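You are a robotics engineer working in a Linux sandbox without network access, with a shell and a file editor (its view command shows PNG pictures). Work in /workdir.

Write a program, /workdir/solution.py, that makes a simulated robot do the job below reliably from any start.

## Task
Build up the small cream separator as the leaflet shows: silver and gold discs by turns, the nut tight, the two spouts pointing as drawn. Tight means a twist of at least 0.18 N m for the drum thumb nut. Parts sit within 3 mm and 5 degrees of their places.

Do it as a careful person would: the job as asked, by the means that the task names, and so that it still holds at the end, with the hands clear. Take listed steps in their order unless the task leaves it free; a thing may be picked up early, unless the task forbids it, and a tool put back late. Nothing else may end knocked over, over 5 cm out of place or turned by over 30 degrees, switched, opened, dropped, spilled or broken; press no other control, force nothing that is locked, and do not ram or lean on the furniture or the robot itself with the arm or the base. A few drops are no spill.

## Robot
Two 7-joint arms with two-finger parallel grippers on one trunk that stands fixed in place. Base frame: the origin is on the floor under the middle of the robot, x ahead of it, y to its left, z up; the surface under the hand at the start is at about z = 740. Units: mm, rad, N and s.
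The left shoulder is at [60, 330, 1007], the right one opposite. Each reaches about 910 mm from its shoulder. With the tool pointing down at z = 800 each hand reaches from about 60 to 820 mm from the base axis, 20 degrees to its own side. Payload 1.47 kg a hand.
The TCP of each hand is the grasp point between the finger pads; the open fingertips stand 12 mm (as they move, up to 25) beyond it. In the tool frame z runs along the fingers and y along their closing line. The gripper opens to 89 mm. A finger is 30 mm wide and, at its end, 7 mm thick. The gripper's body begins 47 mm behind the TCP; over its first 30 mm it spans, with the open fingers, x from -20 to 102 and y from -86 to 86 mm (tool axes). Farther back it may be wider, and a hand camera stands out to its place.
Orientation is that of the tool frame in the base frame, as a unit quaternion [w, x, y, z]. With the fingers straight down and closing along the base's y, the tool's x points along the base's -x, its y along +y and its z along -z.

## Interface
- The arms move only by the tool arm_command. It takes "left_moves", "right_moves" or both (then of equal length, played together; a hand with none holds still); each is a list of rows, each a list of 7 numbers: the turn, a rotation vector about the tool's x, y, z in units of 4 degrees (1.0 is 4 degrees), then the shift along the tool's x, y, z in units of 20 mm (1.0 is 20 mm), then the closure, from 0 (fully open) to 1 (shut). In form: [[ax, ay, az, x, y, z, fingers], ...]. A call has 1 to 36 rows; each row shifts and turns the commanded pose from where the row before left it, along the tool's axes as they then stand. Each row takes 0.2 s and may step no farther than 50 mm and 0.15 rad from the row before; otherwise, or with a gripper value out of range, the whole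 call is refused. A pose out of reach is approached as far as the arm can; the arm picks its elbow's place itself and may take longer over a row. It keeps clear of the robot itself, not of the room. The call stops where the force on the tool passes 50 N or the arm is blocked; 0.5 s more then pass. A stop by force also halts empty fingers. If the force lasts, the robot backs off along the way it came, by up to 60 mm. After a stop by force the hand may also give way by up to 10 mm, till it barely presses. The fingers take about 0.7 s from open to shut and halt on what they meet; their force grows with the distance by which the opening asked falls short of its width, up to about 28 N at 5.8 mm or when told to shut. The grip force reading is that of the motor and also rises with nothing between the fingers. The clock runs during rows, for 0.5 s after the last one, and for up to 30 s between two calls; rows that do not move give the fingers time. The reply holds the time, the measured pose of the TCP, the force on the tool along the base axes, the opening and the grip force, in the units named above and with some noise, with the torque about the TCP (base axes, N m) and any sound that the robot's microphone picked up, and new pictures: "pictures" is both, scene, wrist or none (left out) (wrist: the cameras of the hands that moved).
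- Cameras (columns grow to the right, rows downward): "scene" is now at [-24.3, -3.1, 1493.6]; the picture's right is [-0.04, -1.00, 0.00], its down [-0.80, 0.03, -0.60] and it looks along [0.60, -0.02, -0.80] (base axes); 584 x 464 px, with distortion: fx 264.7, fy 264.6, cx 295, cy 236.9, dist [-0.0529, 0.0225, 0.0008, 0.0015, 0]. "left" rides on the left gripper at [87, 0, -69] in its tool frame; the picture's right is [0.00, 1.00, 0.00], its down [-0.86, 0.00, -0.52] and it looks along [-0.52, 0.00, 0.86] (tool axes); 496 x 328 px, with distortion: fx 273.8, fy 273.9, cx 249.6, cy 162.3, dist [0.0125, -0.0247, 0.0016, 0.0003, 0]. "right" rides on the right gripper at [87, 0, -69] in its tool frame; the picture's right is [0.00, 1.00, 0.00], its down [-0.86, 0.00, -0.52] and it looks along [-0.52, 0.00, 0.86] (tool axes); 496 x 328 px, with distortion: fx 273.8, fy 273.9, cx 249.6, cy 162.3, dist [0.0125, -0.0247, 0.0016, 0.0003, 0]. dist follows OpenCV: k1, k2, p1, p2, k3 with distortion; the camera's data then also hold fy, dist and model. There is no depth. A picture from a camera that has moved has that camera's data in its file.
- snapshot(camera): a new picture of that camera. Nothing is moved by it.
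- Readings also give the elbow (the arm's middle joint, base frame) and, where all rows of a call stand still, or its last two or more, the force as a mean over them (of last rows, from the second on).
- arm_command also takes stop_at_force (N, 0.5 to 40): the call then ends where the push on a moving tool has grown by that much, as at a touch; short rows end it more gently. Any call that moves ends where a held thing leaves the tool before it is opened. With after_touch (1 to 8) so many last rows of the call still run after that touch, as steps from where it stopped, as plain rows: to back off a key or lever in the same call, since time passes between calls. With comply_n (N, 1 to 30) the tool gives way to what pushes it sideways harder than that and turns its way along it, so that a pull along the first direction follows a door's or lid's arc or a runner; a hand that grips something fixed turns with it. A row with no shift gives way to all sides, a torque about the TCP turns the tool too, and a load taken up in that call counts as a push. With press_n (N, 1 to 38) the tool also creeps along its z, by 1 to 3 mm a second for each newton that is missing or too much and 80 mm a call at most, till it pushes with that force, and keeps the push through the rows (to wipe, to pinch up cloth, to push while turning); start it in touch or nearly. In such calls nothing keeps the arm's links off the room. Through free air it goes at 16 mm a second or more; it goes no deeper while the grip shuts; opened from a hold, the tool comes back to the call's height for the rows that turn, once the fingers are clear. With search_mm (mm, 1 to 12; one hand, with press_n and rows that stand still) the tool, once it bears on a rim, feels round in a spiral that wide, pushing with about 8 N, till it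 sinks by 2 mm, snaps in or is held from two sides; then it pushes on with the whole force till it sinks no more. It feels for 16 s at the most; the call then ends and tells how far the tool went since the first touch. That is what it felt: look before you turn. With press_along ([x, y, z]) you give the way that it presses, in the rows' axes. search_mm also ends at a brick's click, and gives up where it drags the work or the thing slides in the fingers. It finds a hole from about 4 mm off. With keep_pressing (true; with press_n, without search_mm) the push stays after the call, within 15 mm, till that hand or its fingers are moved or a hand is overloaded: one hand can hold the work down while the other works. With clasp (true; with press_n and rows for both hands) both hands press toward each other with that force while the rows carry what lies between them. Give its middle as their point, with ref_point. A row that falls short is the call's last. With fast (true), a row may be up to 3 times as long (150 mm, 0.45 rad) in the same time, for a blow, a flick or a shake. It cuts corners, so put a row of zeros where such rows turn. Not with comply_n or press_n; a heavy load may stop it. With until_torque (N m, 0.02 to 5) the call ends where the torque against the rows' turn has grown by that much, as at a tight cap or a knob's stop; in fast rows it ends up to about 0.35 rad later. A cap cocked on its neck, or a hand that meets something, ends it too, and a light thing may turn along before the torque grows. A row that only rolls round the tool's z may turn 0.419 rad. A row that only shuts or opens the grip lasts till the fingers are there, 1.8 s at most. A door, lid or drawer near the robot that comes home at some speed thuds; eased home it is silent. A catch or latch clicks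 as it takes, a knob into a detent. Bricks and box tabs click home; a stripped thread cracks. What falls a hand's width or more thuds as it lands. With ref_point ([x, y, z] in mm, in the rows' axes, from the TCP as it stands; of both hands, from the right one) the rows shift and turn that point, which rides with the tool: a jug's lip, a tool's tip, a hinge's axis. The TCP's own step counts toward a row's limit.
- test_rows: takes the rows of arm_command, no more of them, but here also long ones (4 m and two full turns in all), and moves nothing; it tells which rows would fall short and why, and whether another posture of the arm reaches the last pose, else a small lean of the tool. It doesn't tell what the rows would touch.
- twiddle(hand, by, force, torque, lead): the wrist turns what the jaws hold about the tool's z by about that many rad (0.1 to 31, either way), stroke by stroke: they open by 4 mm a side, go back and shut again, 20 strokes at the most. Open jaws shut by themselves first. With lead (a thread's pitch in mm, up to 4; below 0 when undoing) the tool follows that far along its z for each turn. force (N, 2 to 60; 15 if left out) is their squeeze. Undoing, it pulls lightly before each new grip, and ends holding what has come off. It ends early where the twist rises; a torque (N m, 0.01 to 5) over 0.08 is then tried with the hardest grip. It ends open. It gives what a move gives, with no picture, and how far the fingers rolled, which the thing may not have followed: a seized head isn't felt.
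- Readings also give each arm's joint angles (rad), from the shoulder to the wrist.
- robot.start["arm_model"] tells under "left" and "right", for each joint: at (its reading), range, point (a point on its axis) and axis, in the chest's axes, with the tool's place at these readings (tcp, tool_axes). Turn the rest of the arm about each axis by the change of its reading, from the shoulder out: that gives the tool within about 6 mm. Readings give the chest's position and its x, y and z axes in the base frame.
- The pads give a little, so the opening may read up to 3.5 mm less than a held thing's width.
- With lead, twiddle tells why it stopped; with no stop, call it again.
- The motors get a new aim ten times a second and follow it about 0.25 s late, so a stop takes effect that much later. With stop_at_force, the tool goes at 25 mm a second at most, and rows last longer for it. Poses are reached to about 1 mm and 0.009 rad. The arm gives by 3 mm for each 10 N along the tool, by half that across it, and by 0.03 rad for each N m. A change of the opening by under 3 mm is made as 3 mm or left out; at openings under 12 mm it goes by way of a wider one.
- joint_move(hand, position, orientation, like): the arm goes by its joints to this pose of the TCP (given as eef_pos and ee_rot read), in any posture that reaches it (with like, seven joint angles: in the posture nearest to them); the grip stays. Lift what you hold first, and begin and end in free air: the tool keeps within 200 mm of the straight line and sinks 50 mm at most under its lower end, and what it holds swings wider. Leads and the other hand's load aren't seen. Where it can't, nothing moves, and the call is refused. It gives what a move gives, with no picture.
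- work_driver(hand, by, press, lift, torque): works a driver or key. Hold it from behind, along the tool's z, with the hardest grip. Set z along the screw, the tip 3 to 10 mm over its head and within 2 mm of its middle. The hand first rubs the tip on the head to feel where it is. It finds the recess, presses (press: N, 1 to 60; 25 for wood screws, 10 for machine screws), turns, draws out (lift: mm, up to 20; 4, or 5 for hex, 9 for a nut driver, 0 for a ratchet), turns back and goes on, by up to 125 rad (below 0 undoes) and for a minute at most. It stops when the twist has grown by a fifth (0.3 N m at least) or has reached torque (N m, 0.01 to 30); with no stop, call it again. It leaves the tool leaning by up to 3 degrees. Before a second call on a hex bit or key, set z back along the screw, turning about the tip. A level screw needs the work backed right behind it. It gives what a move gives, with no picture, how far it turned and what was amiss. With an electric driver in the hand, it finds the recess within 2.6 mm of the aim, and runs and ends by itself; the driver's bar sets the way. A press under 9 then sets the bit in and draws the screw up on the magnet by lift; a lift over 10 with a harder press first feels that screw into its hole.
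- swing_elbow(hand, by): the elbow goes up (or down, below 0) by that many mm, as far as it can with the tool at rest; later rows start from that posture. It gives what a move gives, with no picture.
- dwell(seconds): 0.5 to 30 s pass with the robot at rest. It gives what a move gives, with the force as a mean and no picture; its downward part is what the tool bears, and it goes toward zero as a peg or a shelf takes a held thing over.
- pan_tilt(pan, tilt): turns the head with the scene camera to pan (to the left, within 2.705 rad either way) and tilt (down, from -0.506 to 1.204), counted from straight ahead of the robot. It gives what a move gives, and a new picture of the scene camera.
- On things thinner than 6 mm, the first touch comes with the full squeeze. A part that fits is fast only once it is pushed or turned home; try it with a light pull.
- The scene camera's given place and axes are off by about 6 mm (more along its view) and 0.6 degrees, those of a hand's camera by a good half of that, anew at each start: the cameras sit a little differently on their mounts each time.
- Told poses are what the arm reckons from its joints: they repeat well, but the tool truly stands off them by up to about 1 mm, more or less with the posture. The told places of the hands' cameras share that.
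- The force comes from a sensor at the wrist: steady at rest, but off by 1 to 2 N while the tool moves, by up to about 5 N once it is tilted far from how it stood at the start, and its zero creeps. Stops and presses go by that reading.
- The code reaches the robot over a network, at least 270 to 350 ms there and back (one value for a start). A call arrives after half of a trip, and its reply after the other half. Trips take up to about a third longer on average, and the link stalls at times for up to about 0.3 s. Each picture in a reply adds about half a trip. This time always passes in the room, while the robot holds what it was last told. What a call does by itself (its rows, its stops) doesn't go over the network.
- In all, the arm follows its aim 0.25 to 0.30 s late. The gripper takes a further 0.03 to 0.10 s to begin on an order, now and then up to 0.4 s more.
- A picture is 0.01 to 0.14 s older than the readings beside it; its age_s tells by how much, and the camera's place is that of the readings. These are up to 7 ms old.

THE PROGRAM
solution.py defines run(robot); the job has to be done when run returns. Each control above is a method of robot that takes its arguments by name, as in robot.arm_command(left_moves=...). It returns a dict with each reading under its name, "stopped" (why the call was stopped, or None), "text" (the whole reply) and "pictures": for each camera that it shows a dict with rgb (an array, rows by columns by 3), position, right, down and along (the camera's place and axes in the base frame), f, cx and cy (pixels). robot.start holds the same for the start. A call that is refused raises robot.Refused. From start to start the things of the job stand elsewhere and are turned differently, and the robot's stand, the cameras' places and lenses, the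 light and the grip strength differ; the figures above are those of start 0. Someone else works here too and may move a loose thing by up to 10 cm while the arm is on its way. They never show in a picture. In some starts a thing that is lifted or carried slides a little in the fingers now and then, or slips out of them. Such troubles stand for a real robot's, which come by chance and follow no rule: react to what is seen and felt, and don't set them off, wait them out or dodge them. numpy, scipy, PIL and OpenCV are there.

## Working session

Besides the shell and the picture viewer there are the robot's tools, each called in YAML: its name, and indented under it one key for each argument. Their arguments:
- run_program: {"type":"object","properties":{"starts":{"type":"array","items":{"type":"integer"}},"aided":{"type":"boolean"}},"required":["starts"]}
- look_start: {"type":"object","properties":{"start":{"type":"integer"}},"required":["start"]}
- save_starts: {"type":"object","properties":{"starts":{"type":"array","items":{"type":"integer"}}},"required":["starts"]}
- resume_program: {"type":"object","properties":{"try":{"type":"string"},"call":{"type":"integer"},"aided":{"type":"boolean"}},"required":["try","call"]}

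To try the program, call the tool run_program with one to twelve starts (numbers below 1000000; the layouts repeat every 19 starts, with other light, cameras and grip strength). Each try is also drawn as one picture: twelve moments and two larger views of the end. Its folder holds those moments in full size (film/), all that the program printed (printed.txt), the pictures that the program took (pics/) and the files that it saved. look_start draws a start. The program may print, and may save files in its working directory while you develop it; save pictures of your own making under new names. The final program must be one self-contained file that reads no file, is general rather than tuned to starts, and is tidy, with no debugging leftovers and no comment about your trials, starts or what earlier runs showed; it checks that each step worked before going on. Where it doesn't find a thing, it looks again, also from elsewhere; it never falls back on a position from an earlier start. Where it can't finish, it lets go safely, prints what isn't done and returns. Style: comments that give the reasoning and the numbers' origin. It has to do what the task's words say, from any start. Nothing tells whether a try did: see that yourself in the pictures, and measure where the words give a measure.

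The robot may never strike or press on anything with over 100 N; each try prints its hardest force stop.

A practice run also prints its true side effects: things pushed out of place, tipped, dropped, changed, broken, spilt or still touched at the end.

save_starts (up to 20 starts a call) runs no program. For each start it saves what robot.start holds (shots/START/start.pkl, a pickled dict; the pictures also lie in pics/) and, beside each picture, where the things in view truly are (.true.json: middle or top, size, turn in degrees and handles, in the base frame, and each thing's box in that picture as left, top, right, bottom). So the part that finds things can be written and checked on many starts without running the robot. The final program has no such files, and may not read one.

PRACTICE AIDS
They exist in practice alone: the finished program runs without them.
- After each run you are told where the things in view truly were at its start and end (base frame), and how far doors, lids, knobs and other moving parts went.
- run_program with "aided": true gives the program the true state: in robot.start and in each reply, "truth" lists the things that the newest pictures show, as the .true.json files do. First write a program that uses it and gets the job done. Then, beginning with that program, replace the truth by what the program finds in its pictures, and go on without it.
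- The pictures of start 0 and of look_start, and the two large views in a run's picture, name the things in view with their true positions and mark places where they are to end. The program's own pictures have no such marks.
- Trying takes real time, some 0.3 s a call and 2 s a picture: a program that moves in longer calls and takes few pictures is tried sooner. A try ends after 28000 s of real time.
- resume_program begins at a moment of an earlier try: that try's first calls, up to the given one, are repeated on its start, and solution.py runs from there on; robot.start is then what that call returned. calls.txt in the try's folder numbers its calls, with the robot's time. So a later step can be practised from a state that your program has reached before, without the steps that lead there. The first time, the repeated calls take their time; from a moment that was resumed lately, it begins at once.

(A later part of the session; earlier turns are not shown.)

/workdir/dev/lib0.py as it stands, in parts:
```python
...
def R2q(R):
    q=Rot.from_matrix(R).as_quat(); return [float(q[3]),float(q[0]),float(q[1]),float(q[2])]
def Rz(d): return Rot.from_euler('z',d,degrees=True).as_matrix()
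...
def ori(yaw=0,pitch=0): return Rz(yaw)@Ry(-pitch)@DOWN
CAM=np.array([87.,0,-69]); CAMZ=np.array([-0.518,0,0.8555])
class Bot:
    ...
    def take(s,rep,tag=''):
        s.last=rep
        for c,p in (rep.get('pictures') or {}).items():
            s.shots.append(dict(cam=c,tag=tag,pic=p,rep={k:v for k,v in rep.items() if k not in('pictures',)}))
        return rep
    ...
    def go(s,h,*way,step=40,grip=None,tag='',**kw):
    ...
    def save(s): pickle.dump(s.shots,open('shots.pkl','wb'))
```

View /workdir/tmp/a.png

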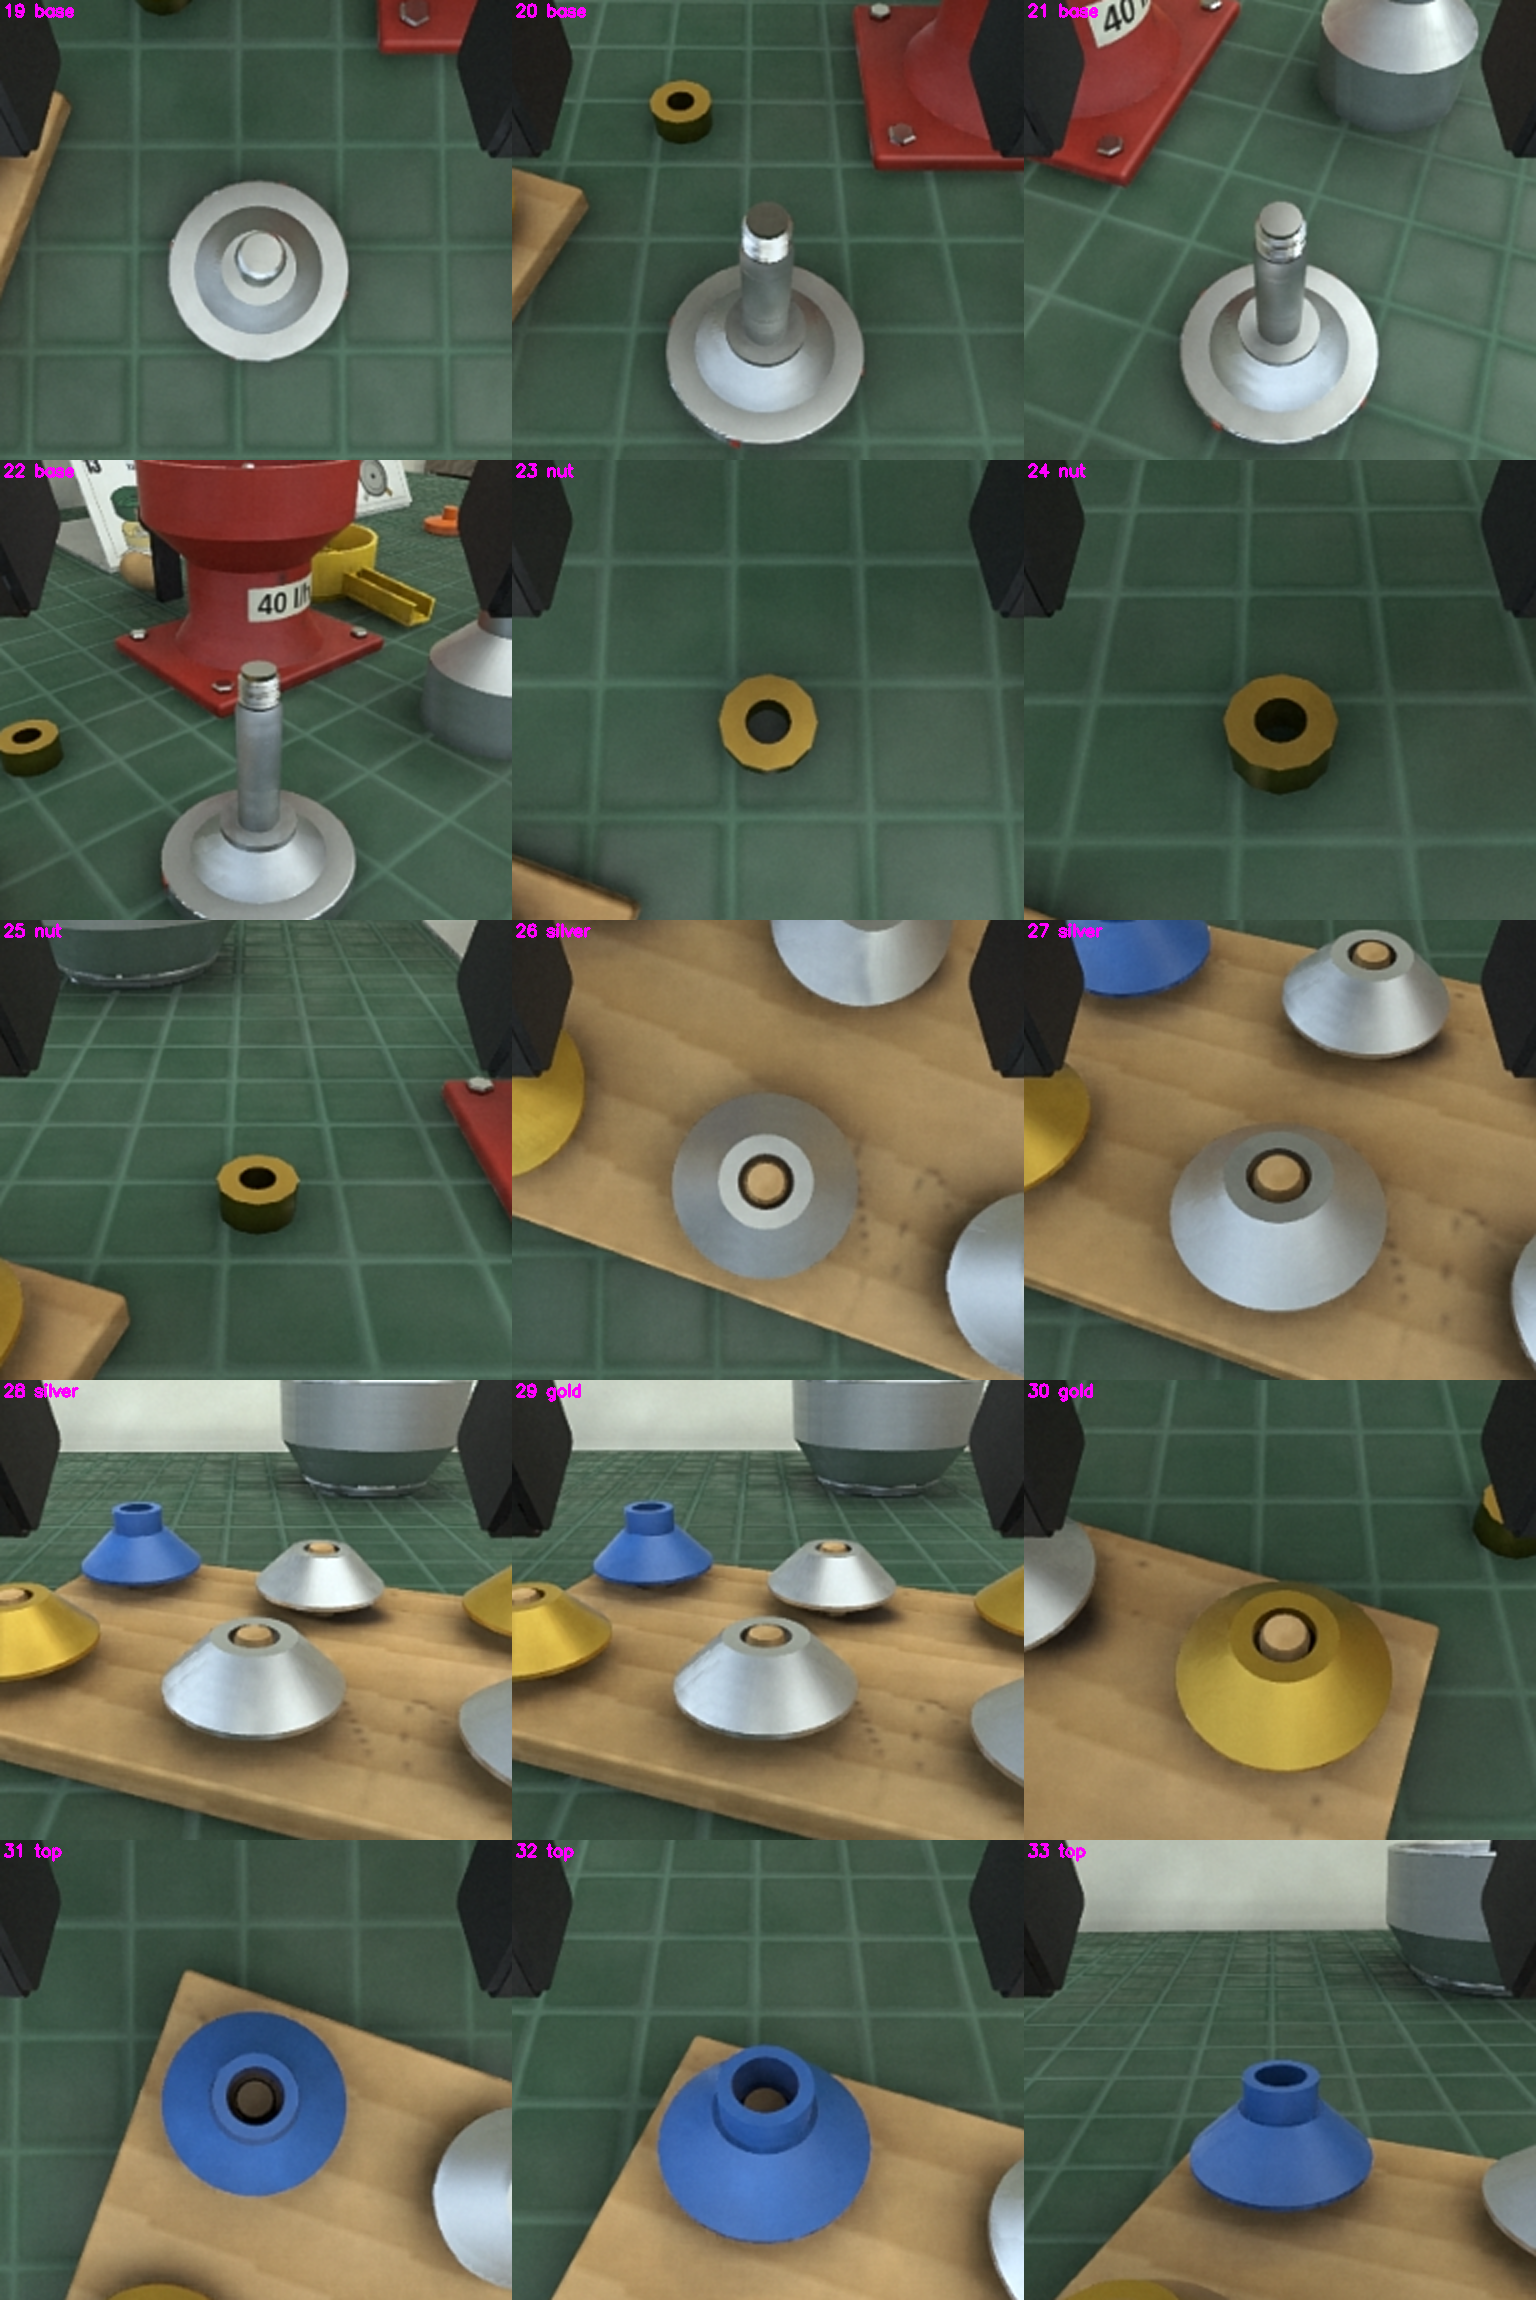

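View /workdir/tmp/b.png

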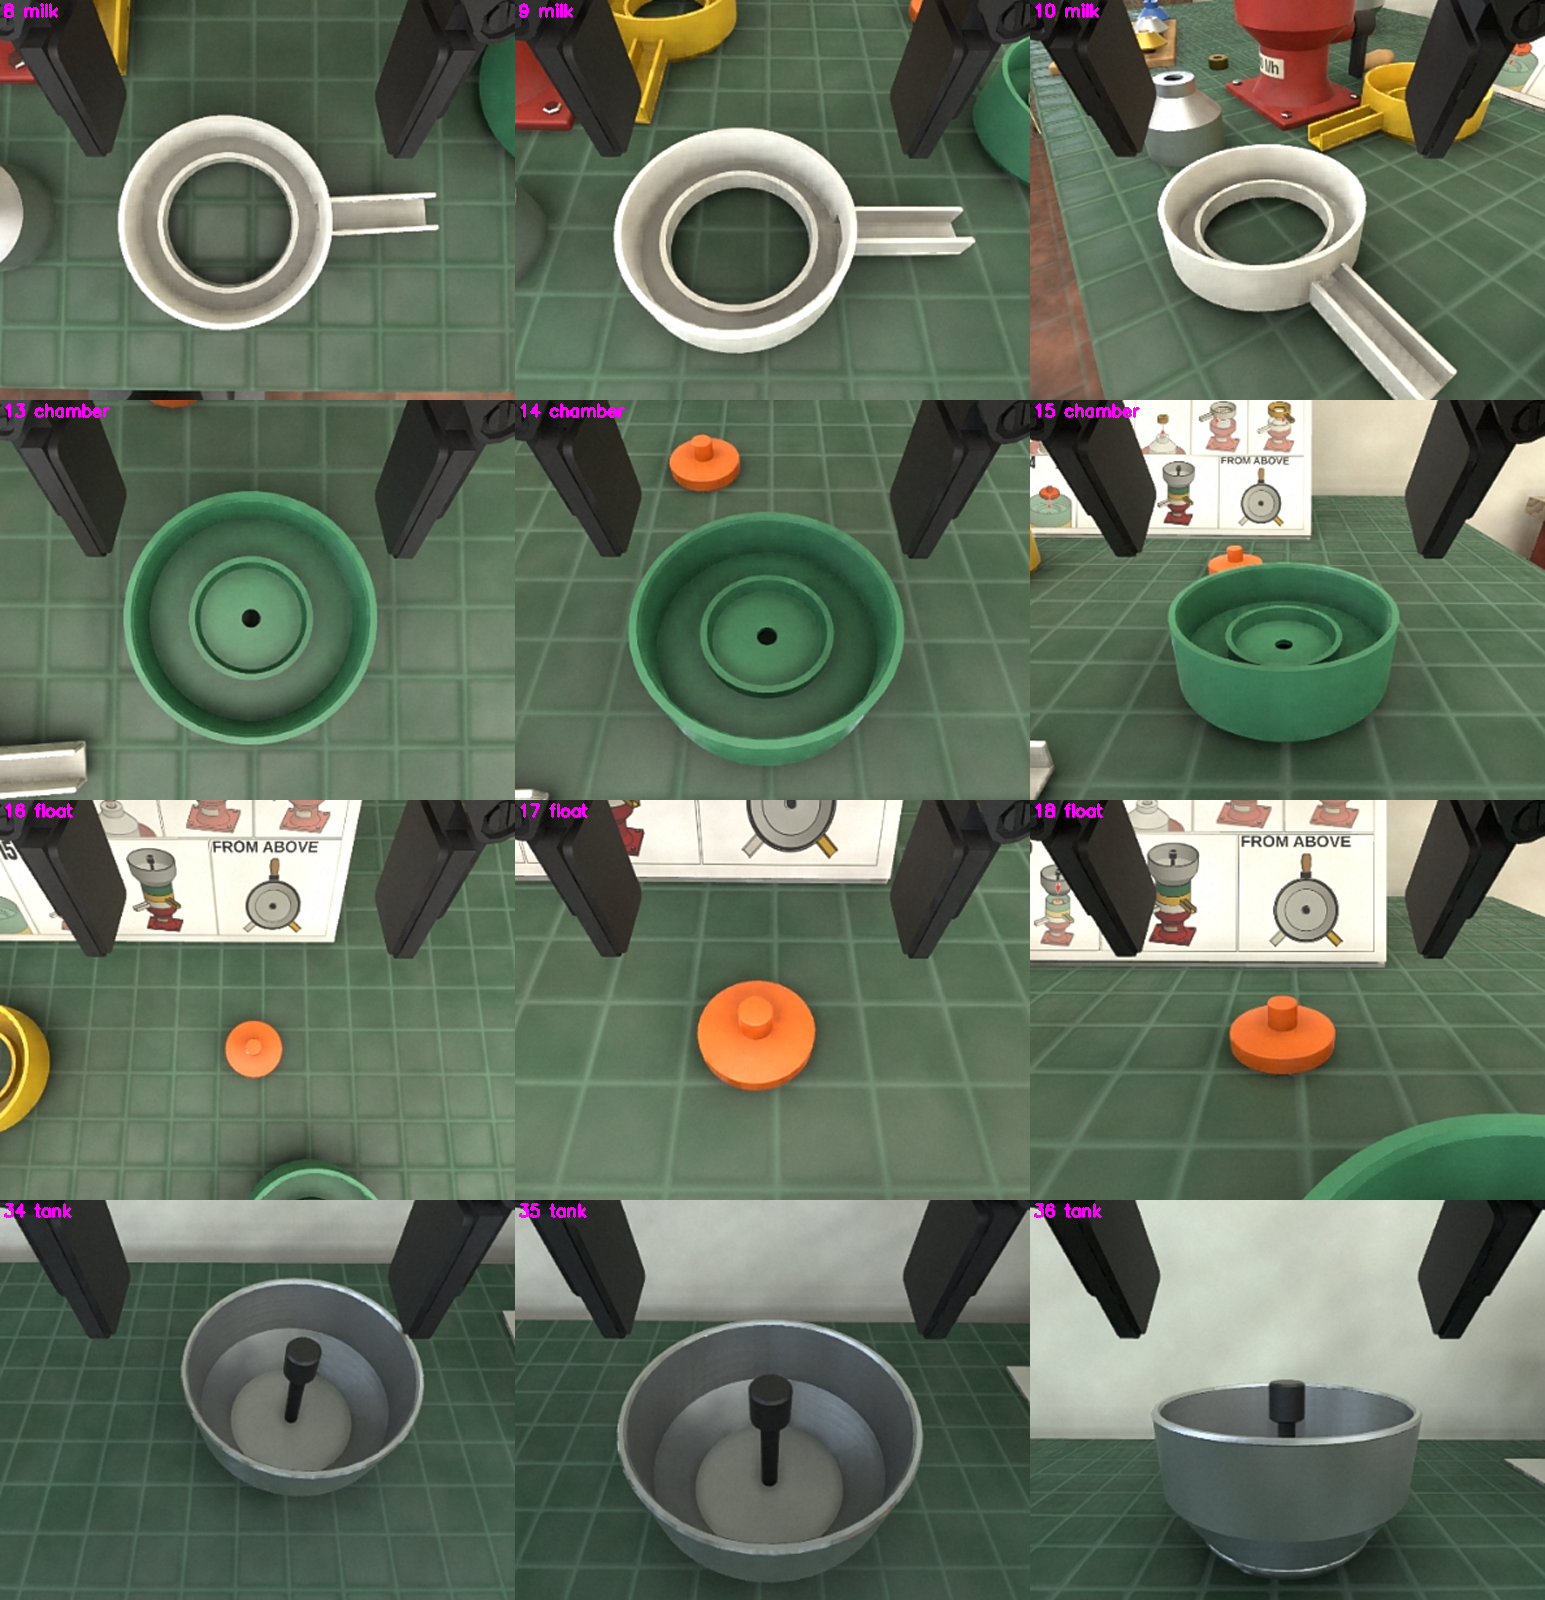

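```bash
cd /workdir; python3 -c "
import pickle
sh=pickle.load(open('runs/004_start0/shots.pkl','rb'))
for i in (0,11,16,29,34):
    t=sh[i]['rep']['text'].split('\n')
    print(i,[l for l in t if not l.startswith(('left_','right_','chest','head'))], [l for l in t if 'joint' in l])
print(sh[29]['rep'].keys())
"; ls -la --time-style=full-iso runs/004_start0 | head; ls -la --time-style=full-iso dev
```

```text
0 ['time_s: 2.6', 'right hand out of reach, approached as far as the arm can: row 8 (row 8: the arm is stretched; short by 34.0 mm and 0.07 rad)', "right joints allow a turn about the tool's z of: [5.76, -0.524]"] ['left_joint angles: [-0.848, -0.349, 0.532, 2.128, 0.182, 1.323, 2.756]', 'right_joint angles: [0.489, 1.07, -0.065, 0.349, 0.271, 2.093, -2.606]', "right joints allow a turn about the tool's z of: [5.76, -0.524]"]
11 ['time_s: 33.8', 'right hand out of reach, approached as far as the arm can: row 13 (row 13: the arm is stretched; short by 28.0 mm and 0.122 rad)', "right joints allow a turn about the tool's z of: [5.76, -0.349]"] ['left_joint angles: [-0.846, -0.349, 0.531, 2.128, 0.18, 1.323, 2.756]', 'right_joint angles: [0.063, 1.204, 1.363, 0.424, -1.002, 2.173, -2.665]', "right joints allow a turn about the tool's z of: [5.76, -0.349]"]
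16 ['time_s: 48.0', 'right hand out of reach, approached as far as the arm can: row 10 (row 10: the arm is stretched; short by 6.0 mm and 0.017 rad)', "right joints allow a turn about the tool's z of: [6.109, 0.0]"] ['left_joint angles: [-0.846, -0.349, 0.532, 2.128, 0.18, 1.323, 2.756]', 'right_joint angles: [-0.244, 1.21, 1.422, 0.393, -1.223, 2.173, -2.953]', "right joints allow a turn about the tool's z of: [6.109, 0.0]"]
29 ['time_s: 84.7', "left hand out of reach, approached as far as the arm can: row 1 (row 1: the arm would meet the robot's body; short by 31.0 mm and 0.0 rad)", "left joints allow a turn about the tool's z of: [0.0, -0.873]"] ['left_joint angles: [-0.099, -0.422, 0.438, 3.028, 1.496, 0.007, 1.99]', 'right_joint angles: [-1.585, 1.339, 2.213, 2.29, -0.962, 1.861, -2.272]', "left joints allow a turn about the tool's z of: [0.0, -0.873]"]
34 ['time_s: 98.0', 'left hand out of reach, approached as far as the arm can: row 11 (row 11: joint 7 at its end (1 is at the shoulder); short by 25.0 mm and 0.052 rad)', "left joints allow a turn about the tool's z of: [6.109, 0.0]"] ['left_joint angles: [-2.871, -1.152, 2.154, 0.398, 0.883, 1.799, 3.079]', 'left hand out of reach, approached as far as the arm can: row 11 (row 11: joint 7 at its end (1 is at the shoulder); short by 25.0 mm and 0.052 rad)', 'right_joint angles: [-1.585, 1.339, 2.211, 2.29, -0.962, 1.861, -2.272]', "left joints allow a turn about the tool's z of: [6.109, 0.0]"]
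dict_keys(['stopped', 'text', 'time_s', 'left_eef_pos', 'left_ee_rot', 'left_wrist_force', 'left_torque', 'left_finger_gap', 'left_finger_force', 'left_joint angles', 'left_elbow', 'left hand out of reach, approached as far as the arm can', 'right_eef_pos', 'right_ee_rot', 'right_wrist_force', 'right_torque', 'right_finger_gap', 'right_finger_force', 'right_joint angles', 'right_elbow', "left joints allow a turn about the tool's z of", 'chest position', 'chest axes', 'head pan, tilt'])
total 19068
drwxr-xr-x 4 agent agent     4096 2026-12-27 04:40:33.837498369 +0000 .
drwxr-xr-x 5 agent agent     4096 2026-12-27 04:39:40.421500768 +0000 ..
-rw-r--r-- 1 agent agent      824 1970-01-01 00:00:00.000000000 +0000 calls.txt
drwxr-xr-x 2 agent agent     4096 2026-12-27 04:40:33.825498369 +0000 film
-rw-r--r-- 1 agent agent  1344652 1970-01-01 00:00:00.000000000 +0000 film.png
drwxr-xr-x 2 agent agent     4096 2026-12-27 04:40:28.946404703 +0000 pics
-rw-r--r-- 1 agent agent     3505 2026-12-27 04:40:28.953498588 +0000 printed.txt
-rw-r--r-- 1 agent agent 18149021 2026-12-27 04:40:28.989498587 +0000 shots.pkl
-rw-r--r-- 1 agent agent     3910 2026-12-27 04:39:40.429419901 +0000 solution.py
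total 32
drwxr-xr-x 2 agent agent 4096 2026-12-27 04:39:23.317293835 +0000 .
drwxr-xr-x 8 agent agent 4096 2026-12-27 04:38:12.709504707 +0000 ..
-rw-r--r-- 1 agent agent  367 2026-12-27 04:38:12.709504707 +0000 e1.py
-rw-r--r-- 1 agent agent 1451 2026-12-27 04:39:23.314918973 +0000 e2.py
-rw-r--r-- 1 agent agent  812 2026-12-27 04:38:03.903348049 +0000 geo.py
-rw-r--r-- 1 agent agent  469 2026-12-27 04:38:57.405502699 +0000 leaf.py
-rw-r--r-- 1 agent agent 2459 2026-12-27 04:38:03.899467054 +0000 lib0.py
-rw-r--r-- 1 agent agent 1039 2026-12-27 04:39:23.319658513 +0000 sheet.py
```

```bash
cd /workdir; cat > dev/fit.py <<'E'
import numpy as np, cv2, pickle
from scipy.spatial.transform import Rotation as Rot
from scipy.optimize import least_squares
from scipy import ndimage as ndi
from PIL import Image
class Cam:
    def __init__(s,p,fix=np.zeros(6)):
        s.p=p; R=np.array([p['right'],p['down'],p['along']],float)
        u,_,v=np.linalg.svd(R); R=u@v
        s.o=np.array(p['position'])+fix[:3]@R; s.R=Rot.from_rotvec(fix[3:]).as_matrix().T@R
    def proj(s,X):
        p=s.p; c=(X-s.o)@s.R.T
        x,y=c[...,0]/c[...,2],c[...,1]/c[...,2]; k1,k2,p1,p2,k3=p['dist']; r=x*x+y*y
        g=1+r*(k1+r*(k2+r*k3))
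        return np.stack([p['f']*(x*g+2*p1*x*y+p2*(r+2*x*x))+p['cx'],p['fy']*(y*g+p1*(r+2*y*y)+2*p2*x*y)+p['cy']],-1)
    def rays(s,uv):
        p=s.p; K=np.array([[p['f'],0,p['cx']],[0,p['fy'],p['cy']],[0,0,1.]])
        n=cv2.undistortPoints(np.array(uv,float).reshape(-1,1,2),K,np.array(p['dist'],float)).reshape(-1,2)
        return np.c_[n,np.ones(len(n))]@s.R
    def onz(s,uv,z):
        d=s.rays(uv); return s.o+d*((z-s.o[2])/d[:,2])[:,None]
def circ(x,y,z,r,a): return np.stack([x+r*np.cos(a),y+r*np.sin(a),z+0*a],-1)
def edges(img,uv,nrm,w):
    t=np.arange(-w-1,w+1.01,.25)
    P=(uv[:,None]+nrm[:,None]*t[None,:,None]).astype(np.float32)
    S=cv2.remap(img,P[...,0],P[...,1],cv2.INTER_CUBIC,borderMode=cv2.BORDER_REPLICATE)
    G=np.linalg.norm(ndi.gaussian_filter1d(S,2,axis=1,order=1),axis=2)*4
    pk=(G[:,1:-1]>=G[:,2:])&(G[:,1:-1]>G[:,:-2])
    sc=np.where(pk,np.sqrt(G[:,1:-1])*np.exp(-.5*(t[1:-1]/w)**2*2),0)
    k=sc.argmax(1)+1; i=np.arange(len(k))
    a,b,c=G[i,k-1],G[i,k],G[i,k+1]
    off=t[k]+.25*np.clip(.5*(a-c)/np.minimum(a-2*b+c,-1e-6),-1,1)
    ok=(sc.max(1)>0)&(b>4)&(uv[:,0]>3)&(uv[:,1]>3)&(uv[:,0]<img.shape[1]-4)&(uv[:,1]<img.shape[0]-4)
    return uv+nrm*off[:,None],ok,b
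def curve(cam,x,y,z,r,a):
    uv=cam.proj(circ(x,y,z,r,a)); t=cam.proj(circ(x,y,z,r,a+1e-3))-uv
    t/=np.linalg.norm(t,axis=1)[:,None]; return uv,np.c_[t[:,1],-t[:,0]]
def draw(rgb,curves,sc=3,crop=None):
    im=cv2.resize(rgb,None,fx=sc,fy=sc,interpolation=cv2.INTER_CUBIC)
    for uv in curves:
        for u,v in uv: cv2.circle(im,(int(round(((u+.5)*sc-.5)*8)),int(round(((v+.5)*sc-.5)*8))),6,(255,0,255),-1,cv2.LINE_AA,3)
    if crop: im=im[crop[1]*sc:crop[3]*sc,crop[0]*sc:crop[2]*sc]
    return im
E
cat > dev/g1.py <<'E'
from fit import *
sh=pickle.load(open('../runs/004_start0/shots.pkl','rb'))
# rough circle estimates from hand-picked left/right extreme points in the montage
def px(i,pts,sc,ox,oy,x0,y0,x1,y1):
    return [((x1-1)-((u-ox+.5)/sc-.5),(y1-1)-((v-oy+.5)/sc-.5)) for u,v in pts]
def tri(obs):
    A=np.zeros((3,3));b=np.zeros(3)
    for i,uv in obs:
        c=Cam(sh[i]['pic']); d=c.rays([uv])[0]; d/=np.linalg.norm(d); M=np.eye(3)-np.outer(d,d); A+=M;b+=M@c.o
    return np.linalg.solve(A,b)
f=lambda i,p:(i,px(i,[p],1.5,744*(i%2),492*(i//2),0,0,496,328)[0])
print('spindle top',tri([f(0,(349,229)),f(1,(1109,258)),f(2,(365,749)),f(3,(1114,753)),f(4,(370,1239))]))
print('collar',tri([f(0,(349,231)),f(1,(1110,273)),f(2,(365,772)),f(3,(1114,766)),f(4,(369,1255))]))
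for z in (850,855,860,865,870):
  print(z,[np.round(Cam(sh[i]['pic']).onz([f(i,p)[1]],z)[0,:2],1) for i,p in[(1,(1109,141)),(1,(1109,411)),(2,(365,680)),(2,(365,836)),(0,(349,130)),(0,(349,329))]])
E
cd dev; python3 g1.py
```

```text
spindle top [549.01575115   0.93028167 842.35304148]
collar [548.99226947   1.21682752 831.06535142]
850 [array([603.5,   1.6]), array([493.3,   1.4]), array([602.8,   2.1]), array([494.8,   1.3]), array([604.5,   1.4]), array([4.92e+02, 3.00e-01])]
855 [array([598.5,   1.6]), array([492.5,   1.4]), array([592.2,   2. ]), array([490.1,   1.2]), array([602.4,   1.1]), array([4.924e+02, 1.000e-01])]
860 [array([593.4,   1.5]), array([491.7,   1.3]), array([581.7,   1.9]), array([485.4,   1.2]), array([600.2,   0.9]), array([ 4.927e+02, -2.000e-01])]
865 [array([588.3,   1.5]), array([490.9,   1.3]), array([571.1,   1.8]), array([480.7,   1.1]), array([598.1,   0.6]), array([ 4.931e+02, -4.000e-01])]
870 [array([583.3,   1.4]), array([490.1,   1.3]), array([560.5,   1.7]), array([476. ,   1.1]), array([5.96e+02, 3.00e-01]), array([493.5,  -0.6])]
```

```bash
cd /workdir; cat > dev/g2.py <<'E'
from fit import *
sh=pickle.load(open('../runs/004_start0/shots.pkl','rb'))
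for s in sh: s['img']=s['pic']['rgb'].astype(np.float32)
parts={
 'stand':dict(xy=[550,0],views=[0,1,2,3,4],c=[(56,850),(51,850),(16,832)]),
 'hood':dict(xy=[409,-40],views=[0,5,6,7],c=[(15,800),(7,800)]),
 'milk':dict(xy=[406.3,-186],views=[8,9,10],c=[(57,778),(53,778)]),
 'chamber':dict(xy=[492,-398],views=[13,14,15],c=[(57,785),(53,785)]),
 'base':dict(xy=[410,112],views=[19,20,21,22],c=[(34,747),(5.5,818)]),
 'nut':dict(xy=[525,149],views=[23,24,25],c=[(13.3,753),(6,753)]),
 'silver':dict(xy=[402,343],views=[26,27,28],c=[(13,779),(8,779)]),
 'top':dict(xy=[514,396],views=[31,32,33],c=[(11.5,789),(8,789)]),
 'tank':dict(xy=[798,233],views=[34,35,36],c=[(11,848)]),
}
idx={};x0=[0.]*12
for n,p in parts.items():
    idx[n]=len(x0); x0+=list(p['xy'])+[v for c in p['c'] for v in c]
x0=np.array(x0,float); x=x0.copy()
A=np.linspace(0,2*np.pi,72,endpoint=False)
def cams(x): return [Cam(s['pic'],x[:6] if s['cam']=='right' else x[6:12]) for s in sh]
W=np.r_[[1/3.]*3,[1/.006]*3,[1/3.]*3,[1/.006]*3,np.full(len(x)-12,1/3.)]
for n in parts: W[idx[n]:idx[n]+2]=10
for w in (7,6,5,4,3,2,2,1.5):
    C=cams(x); obs=[]
    for n,p in parts.items():
        k=idx[n]
        for j in range(len(p['c'])):
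            for v in p['views']:
                uv,nr=curve(C[v],x[k],x[k+1],x[k+3+2*j],x[k+2+2*j],A); e,ok,g=edges(sh[v]['img'],uv,nr,w)
                obs.append((k,j,v,A[ok],e[ok],nr[ok]))
    def res(x):
        C=cams(x)
        return np.concatenate([((C[v].proj(circ(x[k],x[k+1],x[k+3+2*j],x[k+2+2*j],a))-e)*nr).sum(1) for k,j,v,a,e,nr in obs]+[(x-x0)*W])
    r=least_squares(res,x,loss='cauchy',f_scale=w/4,x_scale=1/W,max_nfev=15); x=r.x
    print(w,np.median(abs(r.fun)))
np.set_printoptions(precision=2,suppress=True,linewidth=200)
print(x[:3],np.degrees(x[3:6]),x[6:9],np.degrees(x[9:12]))
for n,p in parts.items(): print(n,x[idx[n]:idx[n]+2+2*len(p['c'])])
C=cams(x)
for k,j,v,a,e,nr in obs: print((v,j,round(float(np.median(abs(((C[v].proj(circ(x[k],x[k+1],x[k+3+2*j],x[k+2+2*j],a))-e)*nr).sum(1)))),2)),end='')
pickle.dump((x,idx,parts),open('g2.pkl','wb'))
E
cd dev; time python3 g2.py
```

```text
7 0.7837848651770283
6 0.529134590988682
5 0.48085475112498943
4 0.4272407225800843
3 0.34786810570282134
2 0.28756862818831486
2 0.28310942418016133
1.5 0.2663904652105416
[-1.32  3.63 -7.96] [ 0.35 -0.03  0.01] [ 2.87 -3.87 -3.92] [-0.1  -0.46  0.63]
stand [550.4    0.32  57.8  851.67  53.92 851.64  15.4  832.61]
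hood [408.94 -39.05  16.14 799.85   7.5  799.86]
milk [ 406.6  -185.47   56.6   778.33   56.6   778.33]
chamber [ 492.58 -397.64   56.82  784.72   53.71  784.74]
base [410.19 111.39  33.98 747.13   6.17 814.23]
nut [524.49 148.38  13.42 752.8    6.26 752.82]
silver [401.04 343.33  13.1  778.76   7.72 778.73]
top [510.88 397.31   9.81 789.45   8.49 789.86]
tank [795.8  232.03  11.78 848.6 ]
(0, 0, 0.39)(1, 0, 0.23)(2, 0, 0.44)(3, 0, 0.26)(4, 0, 0.23)(0, 1, 0.27)(1, 1, 0.26)(2, 1, 0.44)(3, 1, 0.31)(4, 1, 0.25)(0, 2, 0.65)(1, 2, 0.4)(2, 2, 0.34)(3, 2, 0.46)(4, 2, 0.44)(0, 0, 0.17)(5, 0, 0.29)(6, 0, 1.01)(7, 0, 0.17)(0, 1, 0.08)(5, 1, 0.21)(6, 1, 1.0)(7, 1, 0.11)(8, 0, 0.13)(9, 0, 0.99)(10, 0, 0.2)(8, 1, 0.13)(9, 1, 0.99)(10, 1, 0.21)(13, 0, 0.23)(14, 0, 0.15)(15, 0, 0.37)(13, 1, 0.22)(14, 1, 0.16)(15, 1, 0.21)(19, 0, 0.26)(20, 0, 0.19)(21, 0, 0.12)(22, 0, 0.4)(19, 1, 0.37)(20, 1, 0.38)(21, 1, 0.24)(22, 1, 0.37)(23, 0, 0.21)(24, 0, 1.34)(25, 0, 0.17)(23, 1, 0.06)(24, 1, 1.05)(25, 1, 0.12)(26, 0, 0.09)(27, 0, 0.43)(28, 0, 0.15)(26, 1, 0.13)(27, 1, 0.31)(28, 1, 0.22)(31, 0, 0.85)(32, 0, 1.06)(33, 0, 0.63)(31, 1, 0.91)(32, 1, 1.07)(33, 1, 0.78)(34, 0, 0.21)(35, 0, 0.2)(36, 0, 0.62)
real	0m34.599s
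user	0m45.429s
sys	0m0.432s
```

```bash
cd /workdir; cat > dev/kin.py <<'E'
import numpy as np, pickle
from scipy.spatial.transform import Rotation as Rot
def rod(a,t):
    K=np.array([[0,-a[2],a[1]],[a[2],0,-a[0]],[-a[1],a[0],0]]); return np.eye(3)+np.sin(t)*K+(1-np.cos(t))*K@K
class Arm:
    def __init__(s,start,h):
        m=start['arm_model'][h]; C=np.array(start['chest axes'],float).T; o=np.array(start['chest position'],float)
        s.q0=np.array(m['at']); s.lim=np.array(m['range']); s.P=np.array(m['point'])@C.T+o; s.A=np.array(m['axis'])@C.T
        s.A/=np.linalg.norm(s.A,axis=1)[:,None]
        s.tcp=C@m['tcp']+o; s.T=C@np.array(m['tool_axes']).T
    def fk(s,q):
        R=np.eye(3); t=np.zeros(3); P=[];A=[]
        for i in range(7):
            P.append(R@s.P[i]+t); A.append(R@s.A[i]); Q=rod(s.A[i],q[i]-s.q0[i]); t=t+R@(s.P[i]-Q@s.P[i]); R=R@Q
        return R@s.tcp+t,R@s.T,np.array(P),np.array(A)
if __name__=='__main__':
    np.set_printoptions(precision=2,suppress=True,linewidth=200)
    for st in (0,14):
      d=pickle.load(open(f'../shots/{st}/start.pkl','rb'))
      for h in ('left','right'):
        a=Arm(d,h); p,R,P,A=a.fk(np.zeros(7)); print(h,p,R.T.ravel()); print(np.c_[P,A])
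    for q4 in (0,.2,.35,.5,.7,1,1.5,2,2.5,3):
        p,R,P,A=a.fk([0,0,0,q4,0,0,0]); print(q4,np.linalg.norm(P[4]-P[0]))
E
cd dev; python3 kin.py
```

```text
left [ -41.13  329.93 1889.32] [-1.  0.  0. -0. -1.  0.  0.  0.  1.]
[[  59.97  329.79 1007.      0.      0.     -1.  ]
 [  59.97  329.79 1007.      0.      1.      0.  ]
 [  59.99  329.83 1299.96   -0.      0.     -1.  ]
 [ 112.48  329.79 1300.      0.      1.     -0.  ]
 [  34.98  329.79 1642.47   -0.     -0.     -1.  ]
 [  34.98  329.79 1642.47    0.      1.     -0.  ]
 [ -41.11  329.88 1739.52   -0.     -0.     -1.  ]]
right [ -41.   -330.16 1889.41] [-1.  0.  0. -0. -1.  0.  0.  0.  1.]
[[  59.83 -330.21 1007.      0.      0.      1.  ]
 [  59.83 -330.21 1007.      0.      1.      0.  ]
 [  59.84 -330.23 1300.04    0.      0.      1.  ]
 [ 112.34 -330.26 1300.01    0.      1.     -0.  ]
 [  34.84 -330.21 1642.53    0.      0.      1.  ]
 [  34.84 -330.21 1642.53    0.      1.     -0.  ]
 [ -41.09 -330.16 1739.61    0.      0.      1.  ]]
left [ -41.08  330.09 1889.23] [-1.  0. -0. -0. -1.  0. -0.  0.  1.]
[[  59.97  329.99 1007.      0.      0.     -1.  ]
 [  59.97  329.99 1007.      0.      1.      0.  ]
 [  59.93  330.01 1299.97    0.      0.     -1.  ]
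 [ 112.42  330.04 1299.96    0.      1.     -0.  ]
 [  34.84  329.98 1642.44    0.     -0.     -1.  ]
 [  34.84  329.98 1642.44    0.      1.     -0.  ]
 [ -41.11  330.03 1739.43    0.     -0.     -1.  ]]
right [ -41.39 -329.93 1889.31] [-1.  0. -0. -0. -1. -0. -0. -0.  1.]
[[  59.83 -330.01 1007.      0.      0.      1.  ]
 [  59.83 -330.01 1007.      0.      1.      0.  ]
 [  59.77 -330.   1300.02   -0.     -0.      1.  ]
 [ 112.3  -329.98 1300.03    0.      1.     -0.  ]
 [  34.81 -329.97 1642.52   -0.      0.      1.  ]
 [  34.81 -329.97 1642.52    0.      1.     -0.  ]
 [ -41.28 -329.94 1739.51   -0.     -0.      1.  ]]
0 636.0173771747918
0.2 645.63252663209
0.35 648.6427607047216
0.5 648.0309143299438
0.7 641.5898327595105
1 620.0323746813516
1.5 553.8040638809333
2 453.6013785890676
2.5 326.06861963973597
3 180.95116375724712
```

```bash
cd /workdir; cat > dev/e3.py <<'E'
def tool(head,tilt=0):
    c,s=np.cos(np.radians(tilt)),np.sin(np.radians(tilt))
    return Rz(head)@np.array([[c,0,s],[0,-1,0],[s,0,-c]])
def run(robot):
    b=Bot(robot)
    def extra(r): return [l for l in r['text'].split('\n') if not l.startswith(('left_','right_','chest','head'))]
    def show(t,r,h='right'):
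        b.take(r,t); print(t,r[h+'_eef_pos'],r[h+'_ee_rot'],r[h+'_wrist_force'],r[h+'_finger_gap'],r[h+'_finger_force'],r['time_s'])
    try:
        r=robot.joint_move(hand='right',position=[450,-250,1000],orientation=R2q(tool(0)),like=[0.2,0,0,2,0,1.2,0]); show('jm',r); print(r['text'])
        for i in range(3): show('zero',robot.arm_command(right_moves=[[0]*7]*2))
        show('dwell',robot.dwell(seconds=1))
        for d in (0.2,0.2,0.2,0.5,0.5,-0.5,-1,-2): show(f'x{d}',robot.arm_command(right_moves=[[0,0,0,d/20,0,0,0]]))
        for d in (0.2,0.2,0.2,-0.5,-0.5): show(f'y{d}',robot.arm_command(right_moves=[[0,0,0,0,d/20,0,0]]))
        b.go('right',([450,-50,1000],tool(0)))
        for i in range(3): show('dwell',robot.dwell(seconds=.5))
        b.go('right',([450,-50,1000],tool(0)))
        show('dwell',robot.dwell(seconds=.5))
        R=ori(-90,59); p=np.array([450,240,1060])-R@CAM
        r=robot.joint_move(hand='left',position=list(p),orientation=R2q(R)); show('jml',r,'left'); print(r['text'])
        for head in (0,90):
            b.go('right',([450,-50,1000],tool(head)))
            for g in (0,.35,.7,1):
                r=robot.arm_command(right_moves=[[0]*6+[g]]*3,pictures='wrist'); b.grip['right']=g; show(f'own{g}',r)
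                b.take(robot.snapshot(camera='left'),f'side{head}_{g}'); b.last=r
        b.go('right',([450,-250,1000],tool(0)),([560,-260,800],tool(0)))
        for g in (1,.7,.35,0):
            b.go('right',([560,-260,780],tool(0)),grip=g)
            r=b.go('right',([560,-260,745],tool(0)),step=2,stop_at_force=3); print(extra(r))
            show('rest',robot.dwell(seconds=.5))
            b.go('right',([560,-260,785],tool(0)))
        print(robot.test_rows(right_moves=[[0,0,0,20,0,0,0]]))
    finally:
        b.save()
E
cat dev/lib0.py dev/e3.py > solution.py
```

```text
(no output)
```

run_program:
  starts: [0]

```text
start 0: the program ran to its end; ended at 94 s after 61 calls; force stops 0; side effects: none; picture: runs/005_start0/film.png
truly, at the start (base frame, mm): drum base middle [410.0, 112.0, 779.0], turned 74.0 degrees; cone disc middle [485.0, 314.0, 771.0], turned -110.0 degrees; cone disc middle [431.0, 426.0, 771.0], turned -110.0 degrees; cone disc middle [372.0, 261.0, 771.0], turned -110.0 degrees; cone disc middle [455.0, 231.0, 771.0], turned -110.0 degrees; cone disc middle [402.0, 343.0, 771.0], turned -110.0 degrees; top disc middle [514.0, 396.0, 775.0], turned -110.0 degrees; drum hood middle [409.0, -40.0, 770.0], turned -78.0 degrees; milk spout middle [408.0, -219.0, 759.0], turned -87.0 degrees; cream spout middle [589.0, -114.0, 760.0], turned 176.0 degrees; float chamber middle [492.0, -398.0, 762.0], turned -10.0 degrees; float middle [641.0, -352.0, 752.0], turned 78.0 degrees; milk tank middle [798.0, 233.0, 794.0], turned 46.0 degrees; drum thumb nut middle [525.0, 149.0, 746.0], turned -61.0 degrees; peg board middle [443.0, 328.0, 760.0], turned -110.0 degrees; separator stand crank middle [652.0, 0.0, 781.0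], turned to 0.0 degrees (shut 0.0, open 360.0)
truly, at the end (base frame, mm): drum base middle [410.0, 112.0, 779.0], turned 74.0 degrees; cone disc middle [485.0, 314.0, 771.0], turned -110.0 degrees; cone disc middle [431.0, 426.0, 771.0], turned -110.0 degrees; cone disc middle [372.0, 261.0, 771.0], turned -110.0 degrees; cone disc middle [455.0, 231.0, 771.0], turned -110.0 degrees; cone disc middle [402.0, 343.0, 771.0], turned -110.0 degrees; top disc middle [514.0, 396.0, 775.0], turned -110.0 degrees; drum hood middle [409.0, -40.0, 770.0], turned -78.0 degrees; milk spout middle [408.0, -219.0, 759.0], turned -87.0 degrees; cream spout middle [589.0, -114.0, 760.0], turned 176.0 degrees; float chamber middle [492.0, -398.0, 762.0], turned -10.0 degrees; float middle [641.0, -352.0, 752.0], turned 78.0 degrees; milk tank middle [798.0, 233.0, 794.0], turned 46.0 degrees; drum thumb nut middle [525.0, 149.0, 746.0], turned -61.0 degrees; separator leaflet middle [840.0, -218.0, 873.0], turned -90.0 degrees; peg board middle [443.0, 328.0, 760.0], turned -110.0 degrees
truly, parts that move: separator stand crank turns from 0 (shut) to 360 (open) degrees: 0 at the start, 0 to 0 on the way, 0 at the end
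changed by as much as was asked; the commanded pose now lies on the row's line, as far along as the tool got
 right at [ 560.4 -260.2  765.2] err [ 0.4 -0.2 20.2] F [-0.4, 0.1, 0.4] gap 26.7 t 76.3
['time_s: 76.3', "right joints allow a turn about the tool's z of: [3.665, -3.84]", "stopped in row 10 (right hand): the force on the tool changed by as much as was asked; the commanded pose now lies on the row's line, as far along as the tool got"]
rest [560.4, -260.2, 765.2] [-0.002, 1.0, -0.003, 0.001] [-0.5, 0.1, 0.4] 26.7 0.1 77.6
 right at [ 559.8 -260.2  784.7] err [-0.2 -0.2 -0.3] F [-0.2, 0.0, 0.0] gap 26.7 t 78.7
 right at [ 560.2 -259.7  779.8] err [ 0.2  0.3 -0.2] F [-0.2, 0.2, 0.1] gap 58.0 t 80.3
STOP stopped in row 12 (right hand): the force on the tool changed by as much as was asked; the commanded pose now lies on the row's line, as far along as the tool got
 right at [ 560.5 -259.9  761.6] err [ 0.5  0.1 16.6] F [-0.6, 0.1, 0.7] gap 58.0 t 83.5
['time_s: 83.5', "right joints allow a turn about the tool's z of: [3.665, -3.84]", "stopped in row 12 (right hand): the force on the tool changed by as much as was asked; the commanded pose now lies on the row's line, as far along as the tool got"]
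rest [560.5, -259.8, 761.6] [0.0, 1.0, -0.001, 0.0] [-0.4, 0.1, 0.3] 58.0 0.4 84.8
 right at [ 558.8 -260.2  784.6] err [-1.2 -0.2 -0.4] F [-0.3, 0.2, -0.2] gap 58.0 t 86.0
 right at [ 560.4 -260.3  780.3] err [ 0.4 -0.3  0.3] F [-0.2, 0.1, 0.0] gap 88.7 t 87.0
STOP stopped in row 16 (right hand): the force on the tool changed by as much as was asked; the commanded pose now lies on the row's line, as far along as the tool got
 right at [ 560.5 -259.9  752.4] err [0.5 0.1 7.4] F [-0.2, 0.0, 0.5] gap 88.7 t 91.1
['time_s: 91.1', "right joints allow a turn about the tool's z of: [3.665, -3.84]", "stopped in row 16 (right hand): the force on the tool changed by as much as was asked; the commanded pose now lies on the row's line, as far along as the tool got"]
rest [560.6, -259.9, 752.4] [0.002, 1.0, 0.001, 0.0] [-0.4, 0.1, 0.2] 88.7 0.2 92.5
 right at [ 560.1 -260.   785.5] err [0.1 0.  0.5] F [-0.5, 0.0, -0.1] gap 88.7 t 93.7
{'stopped': None, 'text': 'right hand would fall short: row 1 (row 1: the arm is stretched; short by 179.0 mm and 0.0 rad; no clear posture reaches the last pose from here)', 'right hand would fall short': 'row 1 (row 1: the arm is stretched; short by 179.0 mm and 0.0 rad; no clear posture reaches the last pose from here)', 'pictures': {}}
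```

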